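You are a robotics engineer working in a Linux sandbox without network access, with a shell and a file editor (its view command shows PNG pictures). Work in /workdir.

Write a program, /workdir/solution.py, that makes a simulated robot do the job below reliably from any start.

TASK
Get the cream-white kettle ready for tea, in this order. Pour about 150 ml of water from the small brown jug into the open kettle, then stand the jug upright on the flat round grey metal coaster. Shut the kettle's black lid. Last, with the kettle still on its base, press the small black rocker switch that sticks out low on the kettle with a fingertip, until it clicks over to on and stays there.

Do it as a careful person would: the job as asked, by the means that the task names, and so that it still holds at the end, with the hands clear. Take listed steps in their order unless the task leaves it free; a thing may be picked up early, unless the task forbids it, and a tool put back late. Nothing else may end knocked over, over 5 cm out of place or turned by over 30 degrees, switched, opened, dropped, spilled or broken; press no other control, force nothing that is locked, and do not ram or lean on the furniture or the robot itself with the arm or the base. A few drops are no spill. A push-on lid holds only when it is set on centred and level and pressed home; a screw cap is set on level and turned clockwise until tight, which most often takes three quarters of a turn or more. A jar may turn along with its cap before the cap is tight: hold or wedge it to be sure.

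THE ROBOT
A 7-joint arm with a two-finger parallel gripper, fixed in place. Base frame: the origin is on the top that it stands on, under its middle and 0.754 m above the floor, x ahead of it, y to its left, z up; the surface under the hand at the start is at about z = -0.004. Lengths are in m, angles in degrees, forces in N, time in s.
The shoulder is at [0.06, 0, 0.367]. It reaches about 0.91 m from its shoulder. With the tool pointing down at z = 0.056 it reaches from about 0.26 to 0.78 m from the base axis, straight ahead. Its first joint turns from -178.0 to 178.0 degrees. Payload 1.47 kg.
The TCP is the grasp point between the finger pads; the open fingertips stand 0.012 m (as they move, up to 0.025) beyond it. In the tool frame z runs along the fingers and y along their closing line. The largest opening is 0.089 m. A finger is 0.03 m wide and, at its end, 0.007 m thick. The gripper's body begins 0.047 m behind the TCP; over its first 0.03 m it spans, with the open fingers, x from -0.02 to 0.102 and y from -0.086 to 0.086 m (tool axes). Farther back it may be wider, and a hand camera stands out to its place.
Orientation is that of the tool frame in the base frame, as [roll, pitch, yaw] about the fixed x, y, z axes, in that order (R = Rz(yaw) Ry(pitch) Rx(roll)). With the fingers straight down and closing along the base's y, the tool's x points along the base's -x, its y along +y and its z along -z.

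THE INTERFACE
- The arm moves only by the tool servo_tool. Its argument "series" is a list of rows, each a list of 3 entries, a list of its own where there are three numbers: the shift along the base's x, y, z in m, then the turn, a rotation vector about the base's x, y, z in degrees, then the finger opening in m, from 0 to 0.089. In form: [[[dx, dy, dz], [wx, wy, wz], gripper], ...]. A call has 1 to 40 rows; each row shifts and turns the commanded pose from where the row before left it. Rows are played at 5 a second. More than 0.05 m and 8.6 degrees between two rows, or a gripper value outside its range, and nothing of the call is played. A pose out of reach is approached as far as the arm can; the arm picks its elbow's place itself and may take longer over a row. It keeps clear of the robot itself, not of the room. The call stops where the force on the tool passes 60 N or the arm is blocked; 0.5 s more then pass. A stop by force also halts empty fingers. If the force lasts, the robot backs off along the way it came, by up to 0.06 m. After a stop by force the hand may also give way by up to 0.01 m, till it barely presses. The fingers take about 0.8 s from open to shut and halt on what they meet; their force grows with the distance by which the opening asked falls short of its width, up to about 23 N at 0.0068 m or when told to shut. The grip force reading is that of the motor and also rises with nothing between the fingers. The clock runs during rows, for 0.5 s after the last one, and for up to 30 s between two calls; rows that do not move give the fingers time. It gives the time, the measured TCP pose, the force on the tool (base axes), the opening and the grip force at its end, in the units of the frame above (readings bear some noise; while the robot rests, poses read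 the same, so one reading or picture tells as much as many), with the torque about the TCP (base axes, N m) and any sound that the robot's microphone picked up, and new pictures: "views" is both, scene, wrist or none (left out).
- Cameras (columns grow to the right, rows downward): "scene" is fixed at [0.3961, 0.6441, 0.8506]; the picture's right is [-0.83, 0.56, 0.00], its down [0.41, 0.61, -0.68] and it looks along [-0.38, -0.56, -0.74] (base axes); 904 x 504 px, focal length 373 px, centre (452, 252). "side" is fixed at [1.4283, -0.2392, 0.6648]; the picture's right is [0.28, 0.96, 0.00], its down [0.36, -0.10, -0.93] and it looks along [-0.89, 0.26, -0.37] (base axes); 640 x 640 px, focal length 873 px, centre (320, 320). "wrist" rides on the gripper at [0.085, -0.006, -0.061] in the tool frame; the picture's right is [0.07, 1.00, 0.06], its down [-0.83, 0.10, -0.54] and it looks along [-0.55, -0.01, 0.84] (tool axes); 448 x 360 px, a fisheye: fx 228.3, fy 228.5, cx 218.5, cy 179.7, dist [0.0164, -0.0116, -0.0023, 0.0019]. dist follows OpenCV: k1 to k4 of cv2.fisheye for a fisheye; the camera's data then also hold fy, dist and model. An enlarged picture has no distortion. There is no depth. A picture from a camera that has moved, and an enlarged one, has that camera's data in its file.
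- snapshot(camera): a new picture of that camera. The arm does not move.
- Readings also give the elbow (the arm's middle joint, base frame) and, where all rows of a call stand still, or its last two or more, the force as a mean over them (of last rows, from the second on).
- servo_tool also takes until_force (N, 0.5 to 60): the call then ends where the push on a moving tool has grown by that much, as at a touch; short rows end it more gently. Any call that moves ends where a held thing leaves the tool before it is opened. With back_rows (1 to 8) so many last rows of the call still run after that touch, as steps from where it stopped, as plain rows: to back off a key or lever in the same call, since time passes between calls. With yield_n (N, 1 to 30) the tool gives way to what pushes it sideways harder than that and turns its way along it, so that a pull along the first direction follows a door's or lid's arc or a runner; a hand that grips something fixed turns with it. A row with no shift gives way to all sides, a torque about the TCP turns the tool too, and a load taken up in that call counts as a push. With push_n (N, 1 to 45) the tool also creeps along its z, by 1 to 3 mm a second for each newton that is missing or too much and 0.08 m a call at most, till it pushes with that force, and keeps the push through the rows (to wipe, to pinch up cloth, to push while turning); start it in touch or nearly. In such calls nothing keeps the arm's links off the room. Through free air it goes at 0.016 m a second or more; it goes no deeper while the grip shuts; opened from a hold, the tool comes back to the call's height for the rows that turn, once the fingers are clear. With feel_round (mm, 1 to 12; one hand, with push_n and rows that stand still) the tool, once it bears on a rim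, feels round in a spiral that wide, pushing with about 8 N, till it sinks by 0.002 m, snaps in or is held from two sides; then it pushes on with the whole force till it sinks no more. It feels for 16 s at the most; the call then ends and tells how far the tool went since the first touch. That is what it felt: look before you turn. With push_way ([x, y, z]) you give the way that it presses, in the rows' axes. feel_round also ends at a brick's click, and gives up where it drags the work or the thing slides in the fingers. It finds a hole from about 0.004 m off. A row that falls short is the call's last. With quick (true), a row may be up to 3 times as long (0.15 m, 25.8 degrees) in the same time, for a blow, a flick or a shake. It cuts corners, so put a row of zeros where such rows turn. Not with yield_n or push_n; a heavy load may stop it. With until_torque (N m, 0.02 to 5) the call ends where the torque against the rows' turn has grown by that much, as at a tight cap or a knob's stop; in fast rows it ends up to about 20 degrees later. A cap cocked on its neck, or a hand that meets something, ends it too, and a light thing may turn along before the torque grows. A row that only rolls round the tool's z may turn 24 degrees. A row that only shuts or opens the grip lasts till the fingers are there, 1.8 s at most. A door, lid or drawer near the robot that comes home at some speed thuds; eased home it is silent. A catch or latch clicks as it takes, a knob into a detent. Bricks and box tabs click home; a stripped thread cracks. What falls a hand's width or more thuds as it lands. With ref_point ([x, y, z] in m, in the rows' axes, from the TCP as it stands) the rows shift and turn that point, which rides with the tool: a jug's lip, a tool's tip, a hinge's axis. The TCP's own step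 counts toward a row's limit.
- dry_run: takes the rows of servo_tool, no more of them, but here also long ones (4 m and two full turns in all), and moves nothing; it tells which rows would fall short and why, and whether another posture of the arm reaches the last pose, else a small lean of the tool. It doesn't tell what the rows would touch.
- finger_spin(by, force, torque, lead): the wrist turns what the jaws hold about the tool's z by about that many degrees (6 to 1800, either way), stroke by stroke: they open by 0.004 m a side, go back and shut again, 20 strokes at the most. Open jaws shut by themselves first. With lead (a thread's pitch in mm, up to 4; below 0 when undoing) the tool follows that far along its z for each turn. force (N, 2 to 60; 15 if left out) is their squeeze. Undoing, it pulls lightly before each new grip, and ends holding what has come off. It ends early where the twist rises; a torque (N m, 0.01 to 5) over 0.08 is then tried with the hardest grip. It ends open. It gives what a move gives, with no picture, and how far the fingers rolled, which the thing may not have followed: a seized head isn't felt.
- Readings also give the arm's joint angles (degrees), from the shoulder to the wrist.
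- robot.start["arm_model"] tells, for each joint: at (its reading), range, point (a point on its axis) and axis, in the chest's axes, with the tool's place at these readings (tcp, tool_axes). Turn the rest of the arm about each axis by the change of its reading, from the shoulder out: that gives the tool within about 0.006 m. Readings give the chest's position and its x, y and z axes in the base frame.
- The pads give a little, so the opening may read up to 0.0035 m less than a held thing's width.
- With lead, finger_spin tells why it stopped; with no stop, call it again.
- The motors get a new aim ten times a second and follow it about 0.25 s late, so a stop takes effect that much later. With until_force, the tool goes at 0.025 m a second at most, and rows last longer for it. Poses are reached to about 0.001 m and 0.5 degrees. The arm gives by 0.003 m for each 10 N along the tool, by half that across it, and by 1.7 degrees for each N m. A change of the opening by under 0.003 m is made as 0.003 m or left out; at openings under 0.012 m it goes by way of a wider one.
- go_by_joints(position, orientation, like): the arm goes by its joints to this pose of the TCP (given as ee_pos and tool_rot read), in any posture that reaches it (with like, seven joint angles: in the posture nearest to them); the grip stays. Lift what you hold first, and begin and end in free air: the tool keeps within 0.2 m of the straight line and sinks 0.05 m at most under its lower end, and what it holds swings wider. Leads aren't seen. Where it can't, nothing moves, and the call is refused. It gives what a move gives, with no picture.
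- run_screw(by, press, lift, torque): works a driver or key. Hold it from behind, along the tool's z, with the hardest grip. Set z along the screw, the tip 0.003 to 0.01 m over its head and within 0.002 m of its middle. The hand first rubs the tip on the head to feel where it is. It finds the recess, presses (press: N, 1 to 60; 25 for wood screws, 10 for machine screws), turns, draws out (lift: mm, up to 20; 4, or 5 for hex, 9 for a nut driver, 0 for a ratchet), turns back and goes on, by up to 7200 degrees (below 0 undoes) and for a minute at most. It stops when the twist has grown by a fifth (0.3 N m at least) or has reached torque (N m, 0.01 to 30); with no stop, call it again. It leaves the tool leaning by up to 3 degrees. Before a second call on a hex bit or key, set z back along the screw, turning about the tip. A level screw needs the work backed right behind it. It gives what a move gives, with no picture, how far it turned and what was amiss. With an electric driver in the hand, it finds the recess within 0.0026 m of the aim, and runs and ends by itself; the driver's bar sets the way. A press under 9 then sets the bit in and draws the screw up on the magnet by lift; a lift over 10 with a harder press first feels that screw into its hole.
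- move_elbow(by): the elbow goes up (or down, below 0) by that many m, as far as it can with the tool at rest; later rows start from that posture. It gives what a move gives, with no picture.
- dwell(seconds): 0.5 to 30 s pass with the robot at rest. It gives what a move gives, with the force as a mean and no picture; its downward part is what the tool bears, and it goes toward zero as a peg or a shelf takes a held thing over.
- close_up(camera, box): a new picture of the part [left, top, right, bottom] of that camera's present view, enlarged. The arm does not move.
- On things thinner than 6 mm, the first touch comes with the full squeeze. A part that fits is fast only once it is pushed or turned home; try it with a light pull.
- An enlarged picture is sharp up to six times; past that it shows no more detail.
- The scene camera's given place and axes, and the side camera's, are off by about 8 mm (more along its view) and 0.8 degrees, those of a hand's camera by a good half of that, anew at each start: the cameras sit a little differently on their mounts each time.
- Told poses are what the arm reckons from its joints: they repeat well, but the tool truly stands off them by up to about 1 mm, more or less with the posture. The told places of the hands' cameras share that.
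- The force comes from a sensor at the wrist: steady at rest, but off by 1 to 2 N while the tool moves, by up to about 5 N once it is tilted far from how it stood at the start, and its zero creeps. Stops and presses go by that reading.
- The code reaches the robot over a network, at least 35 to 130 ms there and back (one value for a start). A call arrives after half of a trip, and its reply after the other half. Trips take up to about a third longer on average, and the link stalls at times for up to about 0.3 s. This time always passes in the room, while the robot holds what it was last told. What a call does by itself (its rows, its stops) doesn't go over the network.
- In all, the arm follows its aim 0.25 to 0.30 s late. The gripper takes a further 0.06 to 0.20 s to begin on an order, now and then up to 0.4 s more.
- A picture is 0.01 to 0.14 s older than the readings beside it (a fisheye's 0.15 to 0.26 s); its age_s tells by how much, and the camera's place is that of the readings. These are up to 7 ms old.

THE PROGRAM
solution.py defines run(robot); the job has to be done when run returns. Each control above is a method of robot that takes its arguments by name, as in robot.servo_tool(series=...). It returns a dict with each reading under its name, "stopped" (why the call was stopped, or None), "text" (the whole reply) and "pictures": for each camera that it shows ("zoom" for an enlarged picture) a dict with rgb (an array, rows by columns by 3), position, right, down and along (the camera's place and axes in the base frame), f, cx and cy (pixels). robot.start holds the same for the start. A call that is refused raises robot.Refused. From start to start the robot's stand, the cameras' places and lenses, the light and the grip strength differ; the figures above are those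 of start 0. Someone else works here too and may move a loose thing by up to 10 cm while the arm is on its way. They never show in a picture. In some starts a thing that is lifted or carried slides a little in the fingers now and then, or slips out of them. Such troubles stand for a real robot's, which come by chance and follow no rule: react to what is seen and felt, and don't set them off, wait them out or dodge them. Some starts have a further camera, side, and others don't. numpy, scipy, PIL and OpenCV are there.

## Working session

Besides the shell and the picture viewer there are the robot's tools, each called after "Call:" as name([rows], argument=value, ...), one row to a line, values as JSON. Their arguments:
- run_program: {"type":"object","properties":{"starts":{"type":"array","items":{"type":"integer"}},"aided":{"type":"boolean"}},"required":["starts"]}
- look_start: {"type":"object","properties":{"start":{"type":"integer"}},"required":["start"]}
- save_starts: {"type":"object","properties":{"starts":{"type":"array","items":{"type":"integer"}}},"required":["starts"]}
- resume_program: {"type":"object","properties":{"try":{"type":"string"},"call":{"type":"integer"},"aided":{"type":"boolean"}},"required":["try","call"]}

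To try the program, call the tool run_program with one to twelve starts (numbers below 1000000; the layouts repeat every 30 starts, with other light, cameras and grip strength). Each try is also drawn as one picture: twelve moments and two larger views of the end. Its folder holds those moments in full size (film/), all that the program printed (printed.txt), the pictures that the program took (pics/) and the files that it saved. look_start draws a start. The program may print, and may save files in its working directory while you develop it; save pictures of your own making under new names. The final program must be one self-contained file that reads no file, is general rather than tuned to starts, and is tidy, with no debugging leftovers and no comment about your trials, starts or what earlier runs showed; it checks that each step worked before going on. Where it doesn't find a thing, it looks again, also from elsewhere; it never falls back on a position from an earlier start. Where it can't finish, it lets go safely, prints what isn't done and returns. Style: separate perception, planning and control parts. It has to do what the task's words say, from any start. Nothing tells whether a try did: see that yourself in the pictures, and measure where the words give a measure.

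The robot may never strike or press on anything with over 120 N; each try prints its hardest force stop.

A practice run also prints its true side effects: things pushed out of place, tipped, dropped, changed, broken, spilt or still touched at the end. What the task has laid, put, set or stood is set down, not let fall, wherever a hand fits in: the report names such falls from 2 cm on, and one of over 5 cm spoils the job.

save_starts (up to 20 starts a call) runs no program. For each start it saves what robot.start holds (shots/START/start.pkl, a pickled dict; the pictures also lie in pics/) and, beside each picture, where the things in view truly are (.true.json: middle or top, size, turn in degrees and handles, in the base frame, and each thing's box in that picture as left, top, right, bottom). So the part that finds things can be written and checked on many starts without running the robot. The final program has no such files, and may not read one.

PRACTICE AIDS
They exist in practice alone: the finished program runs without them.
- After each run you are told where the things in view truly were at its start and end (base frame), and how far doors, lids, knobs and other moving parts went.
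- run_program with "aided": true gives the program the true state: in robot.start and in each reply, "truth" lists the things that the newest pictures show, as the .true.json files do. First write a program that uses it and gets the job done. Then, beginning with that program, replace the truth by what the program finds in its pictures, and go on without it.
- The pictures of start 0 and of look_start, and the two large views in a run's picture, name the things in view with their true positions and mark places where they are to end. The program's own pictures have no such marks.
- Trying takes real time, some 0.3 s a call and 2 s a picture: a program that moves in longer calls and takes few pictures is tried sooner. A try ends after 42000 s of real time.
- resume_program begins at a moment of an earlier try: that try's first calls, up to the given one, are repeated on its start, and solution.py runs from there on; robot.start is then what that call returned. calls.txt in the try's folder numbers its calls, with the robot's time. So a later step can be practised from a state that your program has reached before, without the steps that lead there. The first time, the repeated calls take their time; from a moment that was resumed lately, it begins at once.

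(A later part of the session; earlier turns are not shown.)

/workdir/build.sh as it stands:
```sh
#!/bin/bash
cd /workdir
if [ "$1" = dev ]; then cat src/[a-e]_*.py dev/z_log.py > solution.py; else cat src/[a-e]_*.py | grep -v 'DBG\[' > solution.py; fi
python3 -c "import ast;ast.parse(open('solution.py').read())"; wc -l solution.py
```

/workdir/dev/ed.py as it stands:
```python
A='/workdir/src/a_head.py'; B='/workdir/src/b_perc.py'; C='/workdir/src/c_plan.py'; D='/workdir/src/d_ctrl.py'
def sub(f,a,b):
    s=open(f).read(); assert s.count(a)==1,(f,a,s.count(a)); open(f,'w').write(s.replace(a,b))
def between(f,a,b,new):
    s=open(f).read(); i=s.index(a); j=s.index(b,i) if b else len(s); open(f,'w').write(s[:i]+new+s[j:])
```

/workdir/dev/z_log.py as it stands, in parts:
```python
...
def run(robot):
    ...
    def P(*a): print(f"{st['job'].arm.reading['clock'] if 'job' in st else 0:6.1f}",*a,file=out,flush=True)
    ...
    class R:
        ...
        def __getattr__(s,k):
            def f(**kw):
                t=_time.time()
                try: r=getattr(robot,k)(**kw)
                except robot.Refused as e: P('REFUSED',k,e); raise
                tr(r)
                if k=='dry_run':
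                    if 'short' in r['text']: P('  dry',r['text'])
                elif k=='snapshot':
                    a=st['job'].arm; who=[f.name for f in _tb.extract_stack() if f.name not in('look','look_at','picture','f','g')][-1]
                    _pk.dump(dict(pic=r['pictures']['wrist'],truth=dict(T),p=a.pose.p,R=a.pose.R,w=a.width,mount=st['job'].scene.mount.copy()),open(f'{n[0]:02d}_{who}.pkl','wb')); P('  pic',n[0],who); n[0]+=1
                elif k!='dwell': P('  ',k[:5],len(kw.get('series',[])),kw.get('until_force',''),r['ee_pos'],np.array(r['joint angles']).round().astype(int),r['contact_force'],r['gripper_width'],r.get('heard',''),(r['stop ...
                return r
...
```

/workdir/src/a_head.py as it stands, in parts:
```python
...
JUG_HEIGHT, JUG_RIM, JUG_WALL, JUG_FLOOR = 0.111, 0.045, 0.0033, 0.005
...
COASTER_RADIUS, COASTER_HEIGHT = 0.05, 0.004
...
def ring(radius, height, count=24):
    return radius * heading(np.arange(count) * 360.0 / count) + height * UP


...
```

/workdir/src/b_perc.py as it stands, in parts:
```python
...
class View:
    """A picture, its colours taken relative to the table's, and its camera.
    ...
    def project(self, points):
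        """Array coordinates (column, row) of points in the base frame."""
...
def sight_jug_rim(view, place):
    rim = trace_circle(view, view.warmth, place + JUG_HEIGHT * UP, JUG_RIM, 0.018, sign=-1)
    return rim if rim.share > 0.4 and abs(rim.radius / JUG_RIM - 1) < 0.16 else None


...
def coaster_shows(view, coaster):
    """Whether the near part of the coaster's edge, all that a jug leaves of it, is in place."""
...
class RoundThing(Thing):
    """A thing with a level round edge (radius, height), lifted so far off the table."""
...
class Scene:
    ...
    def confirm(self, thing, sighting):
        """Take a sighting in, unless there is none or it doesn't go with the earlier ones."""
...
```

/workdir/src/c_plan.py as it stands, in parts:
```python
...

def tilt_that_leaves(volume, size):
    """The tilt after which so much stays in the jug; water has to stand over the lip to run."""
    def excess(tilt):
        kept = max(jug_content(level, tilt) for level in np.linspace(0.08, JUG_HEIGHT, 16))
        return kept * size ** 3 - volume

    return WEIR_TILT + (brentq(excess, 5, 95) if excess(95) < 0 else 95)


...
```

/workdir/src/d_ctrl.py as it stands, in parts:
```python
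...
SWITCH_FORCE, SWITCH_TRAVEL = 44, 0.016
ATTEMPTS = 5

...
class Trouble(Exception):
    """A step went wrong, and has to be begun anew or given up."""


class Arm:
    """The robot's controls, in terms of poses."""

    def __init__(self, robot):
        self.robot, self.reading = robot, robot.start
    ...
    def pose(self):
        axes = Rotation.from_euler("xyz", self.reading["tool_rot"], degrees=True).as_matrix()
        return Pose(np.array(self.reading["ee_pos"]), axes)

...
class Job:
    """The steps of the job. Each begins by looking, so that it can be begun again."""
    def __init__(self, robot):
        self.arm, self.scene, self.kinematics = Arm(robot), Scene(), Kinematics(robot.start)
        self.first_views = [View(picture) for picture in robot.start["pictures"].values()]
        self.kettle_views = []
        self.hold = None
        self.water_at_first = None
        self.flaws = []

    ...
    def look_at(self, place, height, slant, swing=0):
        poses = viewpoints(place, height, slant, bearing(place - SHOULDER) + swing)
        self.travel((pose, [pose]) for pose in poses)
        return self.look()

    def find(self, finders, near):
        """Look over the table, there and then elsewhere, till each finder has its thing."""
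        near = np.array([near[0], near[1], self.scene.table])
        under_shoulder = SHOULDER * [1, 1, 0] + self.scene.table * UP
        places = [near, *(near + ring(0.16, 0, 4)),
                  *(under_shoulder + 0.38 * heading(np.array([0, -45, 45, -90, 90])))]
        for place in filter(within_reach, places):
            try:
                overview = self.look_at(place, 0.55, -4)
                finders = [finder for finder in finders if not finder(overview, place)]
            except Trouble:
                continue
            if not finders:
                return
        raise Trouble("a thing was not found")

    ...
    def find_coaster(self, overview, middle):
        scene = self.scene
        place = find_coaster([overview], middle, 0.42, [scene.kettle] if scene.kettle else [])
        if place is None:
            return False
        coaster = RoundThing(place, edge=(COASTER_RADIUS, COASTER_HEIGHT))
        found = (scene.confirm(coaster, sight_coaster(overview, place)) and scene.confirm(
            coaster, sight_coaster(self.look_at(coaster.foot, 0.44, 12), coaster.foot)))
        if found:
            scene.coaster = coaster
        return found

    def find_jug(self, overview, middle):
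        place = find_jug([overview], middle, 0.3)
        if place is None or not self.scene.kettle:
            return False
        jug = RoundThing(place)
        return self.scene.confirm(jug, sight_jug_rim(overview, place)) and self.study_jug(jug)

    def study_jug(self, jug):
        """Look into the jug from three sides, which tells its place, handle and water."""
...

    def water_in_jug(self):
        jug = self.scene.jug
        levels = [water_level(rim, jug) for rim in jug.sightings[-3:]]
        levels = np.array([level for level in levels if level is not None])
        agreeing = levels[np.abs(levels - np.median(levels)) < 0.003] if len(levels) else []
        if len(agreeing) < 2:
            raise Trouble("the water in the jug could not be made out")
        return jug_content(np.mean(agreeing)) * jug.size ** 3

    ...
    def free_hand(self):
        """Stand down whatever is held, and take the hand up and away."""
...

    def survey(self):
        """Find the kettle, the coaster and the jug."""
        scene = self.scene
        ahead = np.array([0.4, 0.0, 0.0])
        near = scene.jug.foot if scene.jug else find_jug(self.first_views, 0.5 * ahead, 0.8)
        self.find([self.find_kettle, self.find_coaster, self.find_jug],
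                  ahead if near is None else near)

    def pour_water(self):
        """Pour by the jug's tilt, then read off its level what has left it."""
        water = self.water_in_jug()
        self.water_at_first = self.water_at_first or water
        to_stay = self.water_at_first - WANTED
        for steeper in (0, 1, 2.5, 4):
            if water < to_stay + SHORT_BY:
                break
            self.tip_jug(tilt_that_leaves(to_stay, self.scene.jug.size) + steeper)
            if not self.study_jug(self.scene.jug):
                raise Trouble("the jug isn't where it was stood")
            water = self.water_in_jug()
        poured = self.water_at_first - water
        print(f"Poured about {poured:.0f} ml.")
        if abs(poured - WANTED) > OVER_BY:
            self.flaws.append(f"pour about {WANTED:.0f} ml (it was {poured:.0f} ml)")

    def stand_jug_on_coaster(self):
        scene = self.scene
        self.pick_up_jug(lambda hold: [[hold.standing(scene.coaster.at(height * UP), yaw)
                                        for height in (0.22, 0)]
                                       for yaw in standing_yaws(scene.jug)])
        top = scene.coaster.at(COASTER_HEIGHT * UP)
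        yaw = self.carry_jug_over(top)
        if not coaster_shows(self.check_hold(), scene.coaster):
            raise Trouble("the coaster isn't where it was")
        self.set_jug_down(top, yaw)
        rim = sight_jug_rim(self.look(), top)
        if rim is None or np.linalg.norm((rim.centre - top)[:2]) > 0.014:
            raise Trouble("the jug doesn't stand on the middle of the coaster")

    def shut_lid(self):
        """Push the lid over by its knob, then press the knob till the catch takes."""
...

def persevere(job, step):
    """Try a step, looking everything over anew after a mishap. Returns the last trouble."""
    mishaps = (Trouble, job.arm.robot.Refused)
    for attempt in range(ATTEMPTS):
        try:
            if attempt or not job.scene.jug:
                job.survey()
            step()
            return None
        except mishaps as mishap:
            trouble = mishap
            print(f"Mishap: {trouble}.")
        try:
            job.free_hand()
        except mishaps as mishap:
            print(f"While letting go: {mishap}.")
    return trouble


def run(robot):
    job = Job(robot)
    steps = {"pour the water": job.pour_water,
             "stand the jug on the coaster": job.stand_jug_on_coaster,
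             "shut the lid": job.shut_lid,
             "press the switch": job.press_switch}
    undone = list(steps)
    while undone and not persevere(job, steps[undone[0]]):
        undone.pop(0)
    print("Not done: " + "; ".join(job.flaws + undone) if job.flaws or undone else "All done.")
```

```bash
cd /workdir/dev && python3 - <<'E'
from ed import *
sub(D,'''    """A step went wrong, and has to be begun anew or given up."""

''','''    """A step went wrong, and has to be begun anew or given up."""


class Missing(Trouble):
    """A thing is nowhere to be seen."""

''')
sub(D,'ATTEMPTS = 5','ATTEMPTS, SEARCHES = 5, 2')
sub(D,'raise Trouble("a thing was not found")','raise Missing("a thing was not found")')
sub(D,'''        scene = self.scene
        place = find_coaster([overview]''','''        scene = self.scene
        if scene.coaster and coaster_shows(self.look_at(scene.coaster.foot, 0.3, 20), scene.coaster):
            return True
        place = find_coaster([overview]''')
sub(D,'''        place = find_jug([overview], middle, 0.3)
        if place is None or not self.scene.kettle:
            return False
        jug = RoundThing(place)
        return self.scene.confirm(jug, sight_jug_rim(overview, place)) and self.study_jug(jug)
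''','''        scene, place = self.scene, find_jug([overview], middle, 0.3)
        if place is None or not scene.kettle:
            return False
        on_coaster = scene.coaster and np.linalg.norm(place - scene.coaster.foot) < COASTER_RADIUS
        jug = RoundThing(place, lift=COASTER_HEIGHT if on_coaster else 0.0)
        return scene.confirm(jug, sight_jug_rim(overview, place)) and self.study_jug(jug)
''')
between(D,'    def survey(self):','    def pour_water','''    def survey(self):
        """Find the things that the rest of the job needs."""
        ahead, jug = np.array([0.4, 0.0, 0.0]), self.scene.jug
        near = jug.foot if jug else find_jug(self.first_views, 0.5 * ahead, 0.8)
        self.find(self.finders, ahead if near is None else near)

''')
sub(D,'''        self.kettle_views = []
''','''        self.finders = [self.find_kettle, self.find_coaster, self.find_jug]
        self.kettle_views = []
''')
sub(D,'''            raise Trouble("the jug doesn't stand on the middle of the coaster")
''','''            raise Trouble("the jug doesn't stand on the middle of the coaster")
        self.finders = [self.find_kettle]
''')
between(D,'def persevere',None,'''def persevere(job, step):
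    """Try a step, looking things over anew after a mishap. Tells whether it got done."""
    mishaps, troubles = (Trouble, job.arm.robot.Refused), []
    while len(troubles) < ATTEMPTS and troubles.count(Missing) < SEARCHES:
        try:
            if troubles or not job.scene.jug:
                job.survey()
            step()
            return True
        except mishaps as mishap:
            troubles.append(type(mishap))
            print(f"Mishap: {mishap}.")
        try:
            job.free_hand()
        except mishaps as mishap:
            print(f"While letting go: {mishap}.")
    return False


def run(robot):
    job = Job(robot)
    steps = {"pour the water": job.pour_water,
             "stand the jug on the coaster": job.stand_jug_on_coaster,
             "shut the lid": job.shut_lid,
             "press the switch": job.press_switch}
    undone = list(steps)
    while undone and persevere(job, steps[undone[0]]):
        undone.pop(0)
    print("Not done: " + "; ".join(job.flaws + undone) if job.flaws or undone else "All done.")
''')
L='/workdir/dev/z_log.py'
sub(L,'''                    _pk.dump(dict(pic=r['pictures']['wrist'],''','''                    z=None
                    if who=='study_jug' and ZOOM:
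                        j=st['job'].scene.jug; u=View(r['pictures']['wrist'],a.pose.R,st['job'].scene.mount).project(j.foot+ring(.06,JUG_HEIGHT))
                        try: z=robot.close_up(camera='wrist',box=np.clip(np.r_[u.min(0),u.max(0)],0,[448,360]*2).astype(int).tolist())['pictures']['zoom']
                        except robot.Refused as e: P('zoom refused',e)
                    _pk.dump(dict(zoom=z,pic=r['pictures']['wrist'],''')
sub(L,"                elif k!='dwell': P(","                elif k=='dwell':\n                    if st['job'].hold: P('   dwell',r['contact_force'],r['ft_torque'])\n                else: P(")
sub(L,"DBG=[]\n","DBG=[]; ZOOM=True\n")
E
python3 m1.py 2 5; cd ..; ./build.sh dev
```

```text
2 443 1s swing v v v v v v g60,-1 -90 y0 v v v g60,-1 y0 LIM swing v 0 swing sw lean34 way-70 yaw16 q[ -25    4   -2  155  -24   52 -100]
5 464 1s v v v v v v g60,-1 -90 y0 v v v g60,-1 y0 v 0 sw lean18 way0 yaw0 q[ 32   7  22 146 -32  38 -43]
1437 solution.py
```

Call:
run_program(starts=[1,2,3,4,5,11,12,13,19,21,28,30], aided=true)

```text
start 1: the program ran to its end; ended at 244 s after 179 calls; force stops 0; side effects: none; picture: runs/011_start1/film.png
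truly, at the start (base frame, m): stoneware jug middle [0.245, -0.434, 0.052], turned 117.0 degrees; kettle middle [0.038, -0.317, 0.111], turned 134.0 degrees; coaster middle [0.095, -0.588, -0.001], turned 122.0 degrees; kettle lid middle [0.023, -0.302, 0.269], turned to 81.8 degrees (shut 0.0, open 82.0); kettle switch middle [0.091, -0.233, 0.035], turned to 0.0 degrees (shut 0.0, open 14.0); vinegar bottle cap middle [-0.284, -0.433, 0.191], turned 120.0 degrees; mint cordial bottle cap middle [-0.427, -0.438, 0.226], turned 132.0 degrees; vinegar bottle middle [-0.284, -0.433, 0.096], turned 120.0 degrees
truly, at the end (base frame, m): stoneware jug middle [0.085, -0.574, 0.056], turned 119.0 degrees; kettle middle [0.038, -0.317, 0.111], turned 134.0 degrees; coaster middle [0.095, -0.588, -0.001], turned 122.0 degrees; kettle lid middle [0.057, -0.338, 0.212], turned to -0.0 degrees (shut 0.0, open 82.0); kettle switch middle [0.091, -0.234, 0.026], turned to 14.0 degrees (shut 0.0, open 14.0); kettle base middle [0.065, -0.339, 0.009], turned 132.0 degrees; kettle base cord middle [-0.062, -0.314, 0.007]; kettle base plug middle [-0.129, -0.219, 0.018], turned 120.0 degrees
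truly, parts that move: kettle lid turns from 0 (shut) to 82 (open) degrees: 81.8 at the start, -0 to 81.8 on the way, -0 at the end; kettle switch turns from 0 (shut) to 14 (open) degrees: 0 at the start, 0 to 14 on the way, 14 at the end
Mishap: the kettle isn't where it was.
Poured about 157 ml.
All done.

start 2: the program ran to its end; ended at 168 s after 126 calls; force stops 0; side effects: none; picture: runs/011_start2/film.png
truly, at the start (base frame, m): stoneware jug middle [0.401, -0.332, 0.047], turned 156.0 degrees; kettle middle [0.147, -0.242, 0.105], turned 138.0 degrees; coaster middle [0.258, -0.49, -0.007], turned 129.0 degrees; kettle lid middle [0.13, -0.228, 0.263], turned to 81.8 degrees (shut 0.0, open 82.0); kettle switch middle [0.193, -0.154, 0.029], turned to 0.0 degrees (shut 0.0, open 14.0)
truly, at the end (base frame, m): stoneware jug middle [0.241, -0.485, 0.051], turned 154.0 degrees; kettle middle [0.147, -0.242, 0.105], turned 138.0 degrees; coaster middle [0.258, -0.49, -0.007], turned 129.0 degrees; kettle lid middle [0.168, -0.261, 0.206], turned to -0.0 degrees (shut 0.0, open 82.0); kettle switch middle [0.193, -0.155, 0.02], turned to 14.0 degrees (shut 0.0, open 14.0); kettle base middle [0.171, -0.268, 0.003], turned 138.0 degrees; kettle base cord middle [0.04, -0.261, 0.001]; kettle base plug middle [-0.041, -0.172, 0.013], turned 124.0 degrees; vinegar bottle cap middle [-0.146, -0.405, 0.185], turned 102.0 degrees
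truly, parts that move: kettle lid turns from 0 (shut) to 82 (open) degrees: 81.8 at the start, -0 to 81.8 on the way, -0 at the end; kettle switch turns from 0 (shut) to 14 (open) degrees: 0 at the start, 0 to 14 on the way, 14 at the end
Poured about 147 ml.
All done.

start 3: the program ran to its end; ended at 293 s after 252 calls; force stops 0; side effects: cider jug tipped; spilled 239 ml or g; cider jug was dropped, not set down; something was spilt; picture: runs/011_start3/film.png
truly, at the start (base frame, m): stoneware jug middle [0.259, -0.44, 0.053], turned 149.0 degrees; kettle middle [0.056, -0.339, 0.112], turned 129.0 degrees; coaster middle [0.154, -0.607, 0.0], turned 127.0 degrees; kettle lid middle [0.041, -0.322, 0.27], turned to 82.0 degrees (shut 0.0, open 82.0); kettle switch middle [0.116, -0.26, 0.036], turned to 0.0 degrees (shut 0.0, open 14.0)
truly, at the end (base frame, m): stoneware jug middle [0.234, -0.319, 0.037], turned -164.0 degrees; kettle middle [0.056, -0.339, 0.112], turned 129.0 degrees; coaster middle [0.154, -0.607, 0.0], turned 127.0 degrees; kettle lid middle [0.041, -0.322, 0.27], turned to 82.0 degrees (shut 0.0, open 82.0); kettle switch middle [0.116, -0.26, 0.036], turned to 0.0 degrees (shut 0.0, open 14.0)
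truly, parts that move: kettle lid turns from 0 (shut) to 82 (open) degrees: 82 at the start, 82 to 82 on the way, 82 at the end; kettle switch turns from 0 (shut) to 14 (open) degrees: 0 at the start, 0 to 0 on the way, 0 at the end
Mishap: the kettle isn't where it was.
Mishap: the arm stopped in row 6: the held thing left the tool; the commanded pose is now the measured one.
Mishap: a thing was not found.
Mishap: a thing was not found.
Not done: pour the water; stand the jug on the coaster; shut the lid; press the switch

start 4: the program ran to its end; ended at 184 s after 126 calls; force stops 0; side effects: none; picture: runs/011_start4/film.png
truly, at the start (base frame, m): stoneware jug middle [0.493, -0.143, 0.049], turned 176.0 degrees; kettle middle [0.278, -0.207, 0.107], turned 178.0 degrees; coaster middle [0.508, -0.339, -0.005], turned -178.0 degrees; kettle lid middle [0.255, -0.206, 0.266], turned to 82.0 degrees (shut 0.0, open 82.0); kettle switch middle [0.258, -0.11, 0.031], turned to 0.0 degrees (shut 0.0, open 14.0)
truly, at the end (base frame, m): stoneware jug middle [0.493, -0.33, 0.052], turned 144.0 degrees; kettle middle [0.277, -0.207, 0.107], turned 178.0 degrees; coaster middle [0.508, -0.339, -0.005], turned -178.0 degrees; kettle lid middle [0.305, -0.208, 0.208], turned to -0.0 degrees (shut 0.0, open 82.0); kettle switch middle [0.258, -0.11, 0.022], turned to 14.0 degrees (shut 0.0, open 14.0); kettle base middle [0.303, -0.207, 0.005], turned 178.0 degrees; kettle base cord middle [0.199, -0.281, 0.003]; kettle base plug middle [0.077, -0.255, 0.014], turned 157.0 degrees; vinegar bottle cap middle [0.176, -0.536, 0.187], turned 175.0 degrees
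truly, parts that move: kettle lid turns from 0 (shut) to 82 (open) degrees: 82 at the start, -0 to 82 on the way, -0 at the end; kettle switch turns from 0 (shut) to 14 (open) degrees: 0 at the start, 0 to 14 on the way, 14 at the end
Poured about 137 ml.
All done.

start 5: the program ran to its end; ended at 160 s after 121 calls; force stops 0; side effects: none; picture: runs/011_start5/film.png
truly, at the start (base frame, m): stoneware jug middle [0.554, 0.257, 0.055], turned 172.0 degrees; kettle middle [0.336, 0.157, 0.113], turned -176.0 degrees; coaster middle [0.575, 0.034, 0.001], turned -160.0 degrees; kettle lid middle [0.314, 0.155, 0.272], turned to 81.8 degrees (shut 0.0, open 82.0); kettle switch middle [0.305, 0.252, 0.037], turned to 0.0 degrees (shut 0.0, open 14.0); vinegar bottle cap middle [0.269, -0.163, 0.193], turned 129.0 degrees
truly, at the end (base frame, m): stoneware jug middle [0.558, 0.035, 0.059], turned 173.0 degrees; kettle middle [0.336, 0.158, 0.113], turned -176.0 degrees; coaster middle [0.575, 0.034, 0.001], turned -160.0 degrees; kettle lid middle [0.364, 0.159, 0.214], turned to -0.0 degrees (shut 0.0, open 82.0); kettle switch middle [0.305, 0.251, 0.028], turned to 14.0 degrees (shut 0.0, open 14.0); kettle base middle [0.37, 0.16, 0.011], turned -177.0 degrees; kettle base plug middle [0.189, 0.11, 0.021], turned 166.0 degrees; kettle base cord middle [0.29, 0.085, 0.009]; vinegar bottle cap middle [0.269, -0.163, 0.193], turned 129.0 degrees; vinegar bottle middle [0.269, -0.163, 0.098], turned 129.0 degrees
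truly, parts that move: kettle lid turns from 0 (shut) to 82 (open) degrees: 81.8 at the start, -0 to 81.8 on the way, -0 at the end; kettle switch turns from 0 (shut) to 14 (open) degrees: 0 at the start, 0 to 14 on the way, 14 at the end
Poured about 142 ml.
All done.

start 11: the program ran to its end; ended at 293 s after 208 calls; force stops 0; side effects: none; picture: runs/011_start11/film.png
truly, at the start (base frame, m): stoneware jug middle [0.328, -0.004, 0.055], turned -144.0 degrees; kettle middle [0.24, -0.224, 0.114], turned -139.0 degrees; coaster middle [0.481, -0.118, 0.001], turned -119.0 degrees; kettle lid middle [0.223, -0.238, 0.272], turned to 81.7 degrees (shut 0.0, open 82.0); kettle switch middle [0.159, -0.168, 0.037], turned to 0.0 degrees (shut 0.0, open 14.0); mint cordial bottle cap middle [0.336, -0.649, 0.228], turned -113.0 degrees; vinegar bottle cap middle [0.431, -0.514, 0.193], turned -153.0 degrees
truly, at the end (base frame, m): stoneware jug middle [0.474, -0.135, 0.059], turned -113.0 degrees; kettle middle [0.24, -0.224, 0.113], turned -139.0 degrees; coaster middle [0.481, -0.118, 0.001], turned -119.0 degrees; kettle lid middle [0.261, -0.206, 0.214], turned to -0.0 degrees (shut 0.0, open 82.0); kettle switch middle [0.159, -0.167, 0.028], turned to 14.0 degrees (shut 0.0, open 14.0); kettle base middle [0.26, -0.198, 0.011], turned -137.0 degrees; kettle base cord middle [0.239, -0.329, 0.009]; kettle base plug middle [0.146, -0.404, 0.02], turned -147.0 degrees
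truly, parts that move: kettle lid turns from 0 (shut) to 82 (open) degrees: 81.7 at the start, -0 to 81.8 on the way, -0 at the end; kettle switch turns from 0 (shut) to 14 (open) degrees: 0 at the start, 0 to 14 on the way, 14 at the end
Poured about 154 ml.
Mishap: the switch didn't stay on.
All done.

start 12: the program ran to its end; ended at 180 s after 125 calls; force stops 0; side effects: none; picture: runs/011_start12/film.png
truly, at the start (base frame, m): stoneware jug middle [0.543, 0.174, 0.049], turned -168.0 degrees; kettle middle [0.33, 0.094, 0.107], turned 180.0 degrees; coaster middle [0.592, -0.021, -0.005], turned -177.0 degrees; kettle lid middle [0.308, 0.094, 0.266], turned to 82.0 degrees (shut 0.0, open 82.0); kettle switch middle [0.306, 0.191, 0.032], turned to 0.0 degrees (shut 0.0, open 14.0); vinegar bottle cap middle [0.274, -0.249, 0.187], turned 139.0 degrees
truly, at the end (base frame, m): stoneware jug middle [0.576, -0.025, 0.053], turned -170.0 degrees; kettle middle [0.33, 0.094, 0.107], turned 180.0 degrees; coaster middle [0.592, -0.021, -0.005], turned -177.0 degrees; kettle lid middle [0.358, 0.093, 0.208], turned to -0.0 degrees (shut 0.0, open 82.0); kettle switch middle [0.307, 0.19, 0.022], turned to 14.0 degrees (shut 0.0, open 14.0); kettle base middle [0.358, 0.09, 0.005], turned 180.0 degrees; kettle base plug middle [0.181, 0.043, 0.015], turned 174.0 degrees; kettle base cord middle [0.272, 0.021, 0.004]
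truly, parts that move: kettle lid turns from 0 (shut) to 82 (open) degrees: 82 at the start, -0 to 82 on the way, -0 at the end; kettle switch turns from 0 (shut) to 14 (open) degrees: 0 at the start, 0 to 14 on the way, 14 at the end
Poured about 142 ml.
All done.

start 13: the program ran to its end; ended at 171 s after 124 calls; force stops 0; side effects: none; picture: runs/011_start13/film.png
truly, at the start (base frame, m): stoneware jug middle [0.387, -0.324, 0.047], turned 131.0 degrees; kettle middle [0.169, -0.236, 0.105], turned 135.0 degrees; coaster middle [0.296, -0.499, -0.007], turned 150.0 degrees; kettle lid middle [0.153, -0.221, 0.263], turned to 81.8 degrees (shut 0.0, open 82.0); kettle switch middle [0.22, -0.15, 0.029], turned to 0.0 degrees (shut 0.0, open 14.0); vinegar bottle cap middle [-0.132, -0.403, 0.185], turned 149.0 degrees; mint cordial bottle cap middle [-0.245, -0.425, 0.22], turned 115.0 degrees
truly, at the end (base frame, m): stoneware jug middle [0.283, -0.489, 0.051], turned 136.0 degrees; kettle middle [0.169, -0.236, 0.105], turned 135.0 degrees; coaster middle [0.296, -0.499, -0.007], turned 150.0 degrees; kettle lid middle [0.188, -0.256, 0.206], turned to -0.0 degrees (shut 0.0, open 82.0); kettle switch middle [0.22, -0.152, 0.02], turned to 14.0 degrees (shut 0.0, open 14.0); kettle base middle [0.193, -0.263, 0.003], turned 141.0 degrees; kettle base cord middle [0.058, -0.265, 0.001]; kettle base plug middle [-0.025, -0.196, 0.012], turned 141.0 degrees; vinegar bottle cap middle [-0.132, -0.403, 0.185], turned 149.0 degrees
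truly, parts that move: kettle lid turns from 0 (shut) to 82 (open) degrees: 81.8 at the start, -0 to 81.8 on the way, -0 at the end; kettle switch turns from 0 (shut) to 14 (open) degrees: 0 at the start, 0 to 14 on the way, 14 at the end
Poured about 153 ml.
All done.

start 19: the program ran to its end; ended at 353 s after 247 calls; force stops 0; side effects: none; picture: runs/011_start19/film.png
truly, at the start (base frame, m): stoneware jug middle [0.341, 0.037, 0.051], turned -139.0 degrees; kettle middle [0.261, -0.205, 0.109], turned -130.0 degrees; coaster middle [0.505, -0.112, -0.003], turned -132.0 degrees; kettle lid middle [0.247, -0.221, 0.268], turned to 81.8 degrees (shut 0.0, open 82.0); kettle switch middle [0.171, -0.161, 0.033], turned to 0.0 degrees (shut 0.0, open 14.0)
truly, at the end (base frame, m): stoneware jug middle [0.488, -0.117, 0.055], turned -167.0 degrees; kettle middle [0.262, -0.205, 0.109], turned -129.0 degrees; coaster middle [0.505, -0.112, -0.003], turned -132.0 degrees; kettle lid middle [0.28, -0.183, 0.21], turned to -0.0 degrees (shut 0.0, open 82.0); kettle switch middle [0.173, -0.163, 0.024], turned to 14.0 degrees (shut 0.0, open 14.0); kettle base middle [0.276, -0.178, 0.007], turned -134.0 degrees; kettle base plug middle [0.196, -0.354, 0.017], turned -131.0 degrees; kettle base cord middle [0.269, -0.298, 0.005]; vinegar bottle cap middle [0.396, -0.499, 0.189], turned -128.0 degrees; vinegar bottle middle [0.396, -0.499, 0.094], turned -128.0 degrees
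truly, parts that move: kettle lid turns from 0 (shut) to 82 (open) degrees: 81.8 at the start, -0 to 81.8 on the way, -0 at the end; kettle switch turns from 0 (shut) to 14 (open) degrees: 0 at the start, 0 to 14 on the way, 14 at the end
Poured about 135 ml.
Mishap: the switch didn't stay on.
Mishap: the switch didn't stay on.
Mishap: the switch didn't stay on.
Mishap: the switch didn't stay on.
Mishap: the switch didn't stay on.
Not done: press the switch

start 21: the program ran to its end; ended at 249 s after 181 calls; force stops 0; side effects: none; picture: runs/011_start21/film.png
truly, at the start (base frame, m): stoneware jug middle [0.482, -0.108, 0.046], turned 162.0 degrees; kettle middle [0.251, -0.195, 0.104], turned 173.0 degrees; coaster middle [0.514, -0.334, -0.008], turned -179.0 degrees; kettle lid middle [0.229, -0.193, 0.262], turned to 81.8 degrees (shut 0.0, open 82.0); kettle switch middle [0.238, -0.096, 0.028], turned to 0.0 degrees (shut 0.0, open 14.0)
truly, at the end (base frame, m): stoneware jug middle [0.498, -0.331, 0.05], turned 164.0 degrees; kettle middle [0.251, -0.195, 0.104], turned 173.0 degrees; coaster middle [0.514, -0.334, -0.008], turned -179.0 degrees; kettle lid middle [0.278, -0.199, 0.205], turned to -0.0 degrees (shut 0.0, open 82.0); kettle switch middle [0.239, -0.097, 0.019], turned to 14.0 degrees (shut 0.0, open 14.0); kettle base middle [0.286, -0.198, 0.002], turned 175.0 degrees; kettle base plug middle [0.106, -0.237, 0.011], turned 173.0 degrees; kettle base cord middle [0.194, -0.263, 0.0]
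truly, parts that move: kettle lid turns from 0 (shut) to 82 (open) degrees: 81.8 at the start, -0 to 81.8 on the way, -0 at the end; kettle switch turns from 0 (shut) to 14 (open) degrees: 0 at the start, 0 to 14 on the way, 14 at the end
Mishap: the kettle isn't where it was.
Poured about 140 ml.
All done.

start 28: the program ran to its end; ended at 316 s after 235 calls; force stops 0; side effects: none; picture: runs/011_start28/film.png
truly, at the start (base frame, m): stoneware jug middle [0.458, -0.16, 0.048], turned 166.0 degrees; kettle middle [0.239, -0.214, 0.107], turned -180.0 degrees; coaster middle [0.488, -0.334, -0.005], turned 155.0 degrees; kettle lid middle [0.217, -0.214, 0.265], turned to 82.0 degrees (shut 0.0, open 82.0); kettle switch middle [0.214, -0.118, 0.031], turned to 0.0 degrees (shut 0.0, open 14.0)
truly, at the end (base frame, m): stoneware jug middle [0.475, -0.324, 0.052], turned 137.0 degrees; kettle middle [0.24, -0.214, 0.107], turned -180.0 degrees; coaster middle [0.488, -0.334, -0.005], turned 155.0 degrees; kettle lid middle [0.268, -0.214, 0.207], turned to -0.0 degrees (shut 0.0, open 82.0); kettle switch middle [0.216, -0.118, 0.021], turned to 14.0 degrees (shut 0.0, open 14.0); kettle base middle [0.271, -0.209, 0.004], turned 174.0 degrees; kettle base cord middle [0.146, -0.304, 0.003]; kettle base plug middle [0.042, -0.326, 0.014], turned -164.0 degrees; vinegar bottle cap middle [0.086, -0.493, 0.186], turned -174.0 degrees; vinegar bottle middle [0.086, -0.493, 0.092], turned -174.0 degrees
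truly, parts that move: kettle lid turns from 0 (shut) to 82 (open) degrees: 82 at the start, -0 to 82 on the way, -0 at the end; kettle switch turns from 0 (shut) to 14 (open) degrees: 0 at the start, 0 to 14 on the way, 14 at the end
Poured about 136 ml.
Mishap: the switch didn't stay on.
Mishap: the switch didn't stay on.
Mishap: the switch didn't stay on.
Mishap: the switch didn't stay on.
Mishap: the switch didn't stay on.
Not done: press the switch

start 30: the program ran to its end; ended at 242 s after 167 calls; force stops 0; side effects: none; picture: runs/011_start30/film.png
truly, at the start (base frame, m): stoneware jug middle [0.536, 0.196, 0.052], turned 175.0 degrees; kettle middle [0.322, 0.132, 0.11], turned 175.0 degrees; coaster middle [0.563, -0.029, -0.002], turned -172.0 degrees; kettle lid middle [0.299, 0.133, 0.269], turned to 81.8 degrees (shut 0.0, open 82.0); kettle switch middle [0.307, 0.231, 0.035], turned to 0.0 degrees (shut 0.0, open 14.0); vinegar bottle cap middle [0.163, -0.186, 0.19], turned 142.0 degrees
truly, at the end (base frame, m): stoneware jug middle [0.546, -0.029, 0.055], turned 175.0 degrees; kettle middle [0.321, 0.131, 0.11], turned 175.0 degrees; coaster middle [0.563, -0.029, -0.002], turned -172.0 degrees; kettle lid middle [0.349, 0.128, 0.211], turned to -0.0 degrees (shut 0.0, open 82.0); kettle switch middle [0.307, 0.229, 0.025], turned to 14.0 degrees (shut 0.0, open 14.0); kettle base middle [0.35, 0.124, 0.008], turned 174.0 degrees; kettle base cord middle [0.239, 0.041, 0.006]; kettle base plug middle [0.136, 0.042, 0.017], turned -177.0 degrees; vinegar bottle cap middle [0.163, -0.186, 0.19], turned 142.0 degrees
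truly, parts that move: kettle lid turns from 0 (shut) to 82 (open) degrees: 81.8 at the start, -0 to 81.8 on the way, -0 at the end; kettle switch turns from 0 (shut) to 14 (open) degrees: 0 at the start, 0 to 14 on the way, 14 at the end
Poured about 152 ml.
All done.
```

```bash
cd /workdir; for s in 1 2 3 4 5 11 12 13 19 21 28 30; do echo "== $s"; grep -E "kettle_likeness|TROUBLE|water_in_jug|tilt_that" runs/011_start$s/dev.txt | cut -c1-70 | awk '{printf "%s %s %s %s| ", $1,$2,$3,($3=="TROUBLE"?$5" "$6:"")}' | sed 's/kettle_likeness/kl/g; s/water_in_jug/W/g; s/tilt_that_leaves/T/g'; echo; done
```

```text
== 1
9.0 kl 0.7862 | 9.0 kl 0.7862 | 25.6 W 230.2439 | 25.6 T 77.8797 | 48.5 kl 0.0611 | 74.6 kl 0.7885 | 74.6 kl 0.7885 | 90.9 W 229.3125 | 90.9 T 77.7924 | 117.5 kl 0.1398 | 158.1 W 72.8743 | 199.6 kl 0.7886 | 199.6 kl 0.7886 | 232.4 kl 0.7740 | 
== 2
10.2 kl 0.7516 | 10.2 kl 0.7516 | 26.1 W 248.4718 | 26.1 T 75.0961 | 50.4 kl 0.3339 | 91.7 W 101.8912 | 125.9 kl 0.8507 | 125.9 kl 0.8507 | 155.3 kl 0.7696 | 
== 3
13.4 kl 0.7823 | 13.4 kl 0.7823 | 30.6 W 286.1943 | 30.6 T 70.3377 | 51.2 kl 0.0345 | 72.4 kl 0.8190 | 72.4 kl 0.8190 | 89.3 W 280.4746 | 89.3 T 70.1133 | 105.1 travel TROUBLE arm stopped| 115.5 kl 0.8113 | 115.5 kl 0.8113 | 201.8 survey TROUBLE thing was| 208.9 travel TROUBLE arm has| 208.9 study_kettle TROUBLE arm has| 217.2 kl 0.8203 | 217.2 kl 0.8203 | 291.9 survey TROUBLE thing was| 
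== 4
10.4 kl 0.7061 | 10.4 kl 0.7061 | 28.2 W 258.2141 | 28.2 T 73.6239 | 54.3 kl 0.1419 | 97.0 W 121.5501 | 134.7 kl 0.7757 | 134.7 kl 0.7757 | 170.5 kl 0.7551 | 
== 5
9.5 kl 0.8988 | 9.5 kl 0.8988 | 25.5 W 256.6138 | 25.5 T 74.0860 | 48.0 kl 0.3721 | 86.4 W 114.1965 | 120.5 kl 0.8736 | 120.5 kl 0.8736 | 146.8 kl 0.7991 | 
== 11
10.2 kl 0.6001 | 10.2 kl 0.6001 | 27.8 W 274.0153 | 27.8 T 71.7638 | 51.8 kl 0.2771 | 97.9 W 142.7768 | 97.9 T 71.6119 | 129.2 kl 0.3101 | 171.5 W 120.2878 | 204.7 kl 0.6461 | 204.7 kl 0.6461 | 239.9 kl 0.8989 | 250.9 press_switch TROUBLE switch didn't| 265.0 kl 0.7720 | 265.0 kl 0.7720 | 274.5 kl 0.5919 | 
== 12
11.5 kl 0.6114 | 11.5 kl 0.6114 | 30.5 W 244.9393 | 30.5 T 75.8236 | 55.2 kl 0.1573 | 97.5 W 102.5931 | 134.8 kl 0.5512 | 134.8 kl 0.5512 | 166.8 kl 0.7971 | 
== 13
10.1 kl 0.6844 | 10.1 kl 0.6844 | 27.0 W 266.2738 | 27.0 T 72.5622 | 50.9 kl 0.4354 | 91.7 W 113.2723 | 126.7 kl 0.8301 | 126.7 kl 0.8301 | 157.6 kl 0.7641 | 
== 19
11.4 kl 0.7175 | 11.4 kl 0.7175 | 29.1 W 260.8952 | 29.1 T 73.3825 | 62.0 kl 0.3971 | 103.7 W 126.0798 | 144.5 kl 0.7850 | 144.5 kl 0.7850 | 183.9 kl 0.5158 | 194.6 press_switch TROUBLE switch didn't| 208.4 kl 0.7994 | 208.4 kl 0.7994 | 217.3 kl 0.6068 | 236.3 press_switch TROUBLE switch didn't| 250.7 kl 0.8007 | 250.7 kl 0.8007 | 259.9 kl 0.8797 | 277.3 press_switch TROUBLE switch didn't| 289.1 kl 0.7959 | 289.1 kl 0.7959 | 299.1 kl 0.6150 | 313.2 press_switch TROUBLE switch didn't| 327.1 kl 0.8078 | 327.1 kl 0.8078 | 336.2 kl 0.6446 | 350.4 press_switch TROUBLE switch didn't| 
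== 21
10.9 kl 0.6989 | 10.9 kl 0.6989 | 28.0 W 267.3136 | 28.0 T 72.5529 | 79.8 kl 0.7354 | 79.8 kl 0.7354 | 96.5 W 266.3969 | 96.5 T 72.4369 | 122.5 kl 0.1932 | 163.3 W 127.1070 | 203.4 kl 0.7460 | 203.4 kl 0.7460 | 235.7 kl 0.7016 | 
== 28
9.8 kl 0.6815 | 9.8 kl 0.6815 | 25.8 W 251.6523 | 25.8 T 74.5188 | 49.2 kl 0.3448 | 88.3 W 115.7192 | 120.7 kl 0.8307 | 120.7 kl 0.8307 | 160.1 kl 0.3720 | 171.1 press_switch TROUBLE switch didn't| 183.2 kl 0.8240 | 183.2 kl 0.8240 | 191.6 kl 0.3896 | 206.8 press_switch TROUBLE switch didn't| 219.3 kl 0.8225 | 219.3 kl 0.8225 | 227.7 kl 0.3895 | 242.7 press_switch TROUBLE switch didn't| 255.2 kl 0.8220 | 255.2 kl 0.8220 | 263.5 kl 0.3943 | 278.6 press_switch TROUBLE switch didn't| 291.3 kl 0.8254 | 291.3 kl 0.8254 | 299.5 kl 0.3901 | 314.0 press_switch TROUBLE switch didn't| 
== 30
10.2 kl 0.7852 | 10.2 kl 0.7852 | 28.2 W 265.6358 | 28.2 T 72.8680 | 52.5 kl 0.3333 | 94.9 W 136.3505 | 94.9 T 72.7249 | 117.6 kl 0.2665 | 161.5 W 113.8600 | 198.8 kl 0.7634 | 198.8 kl 0.7634 | 229.2 kl 0.6755 | 
```

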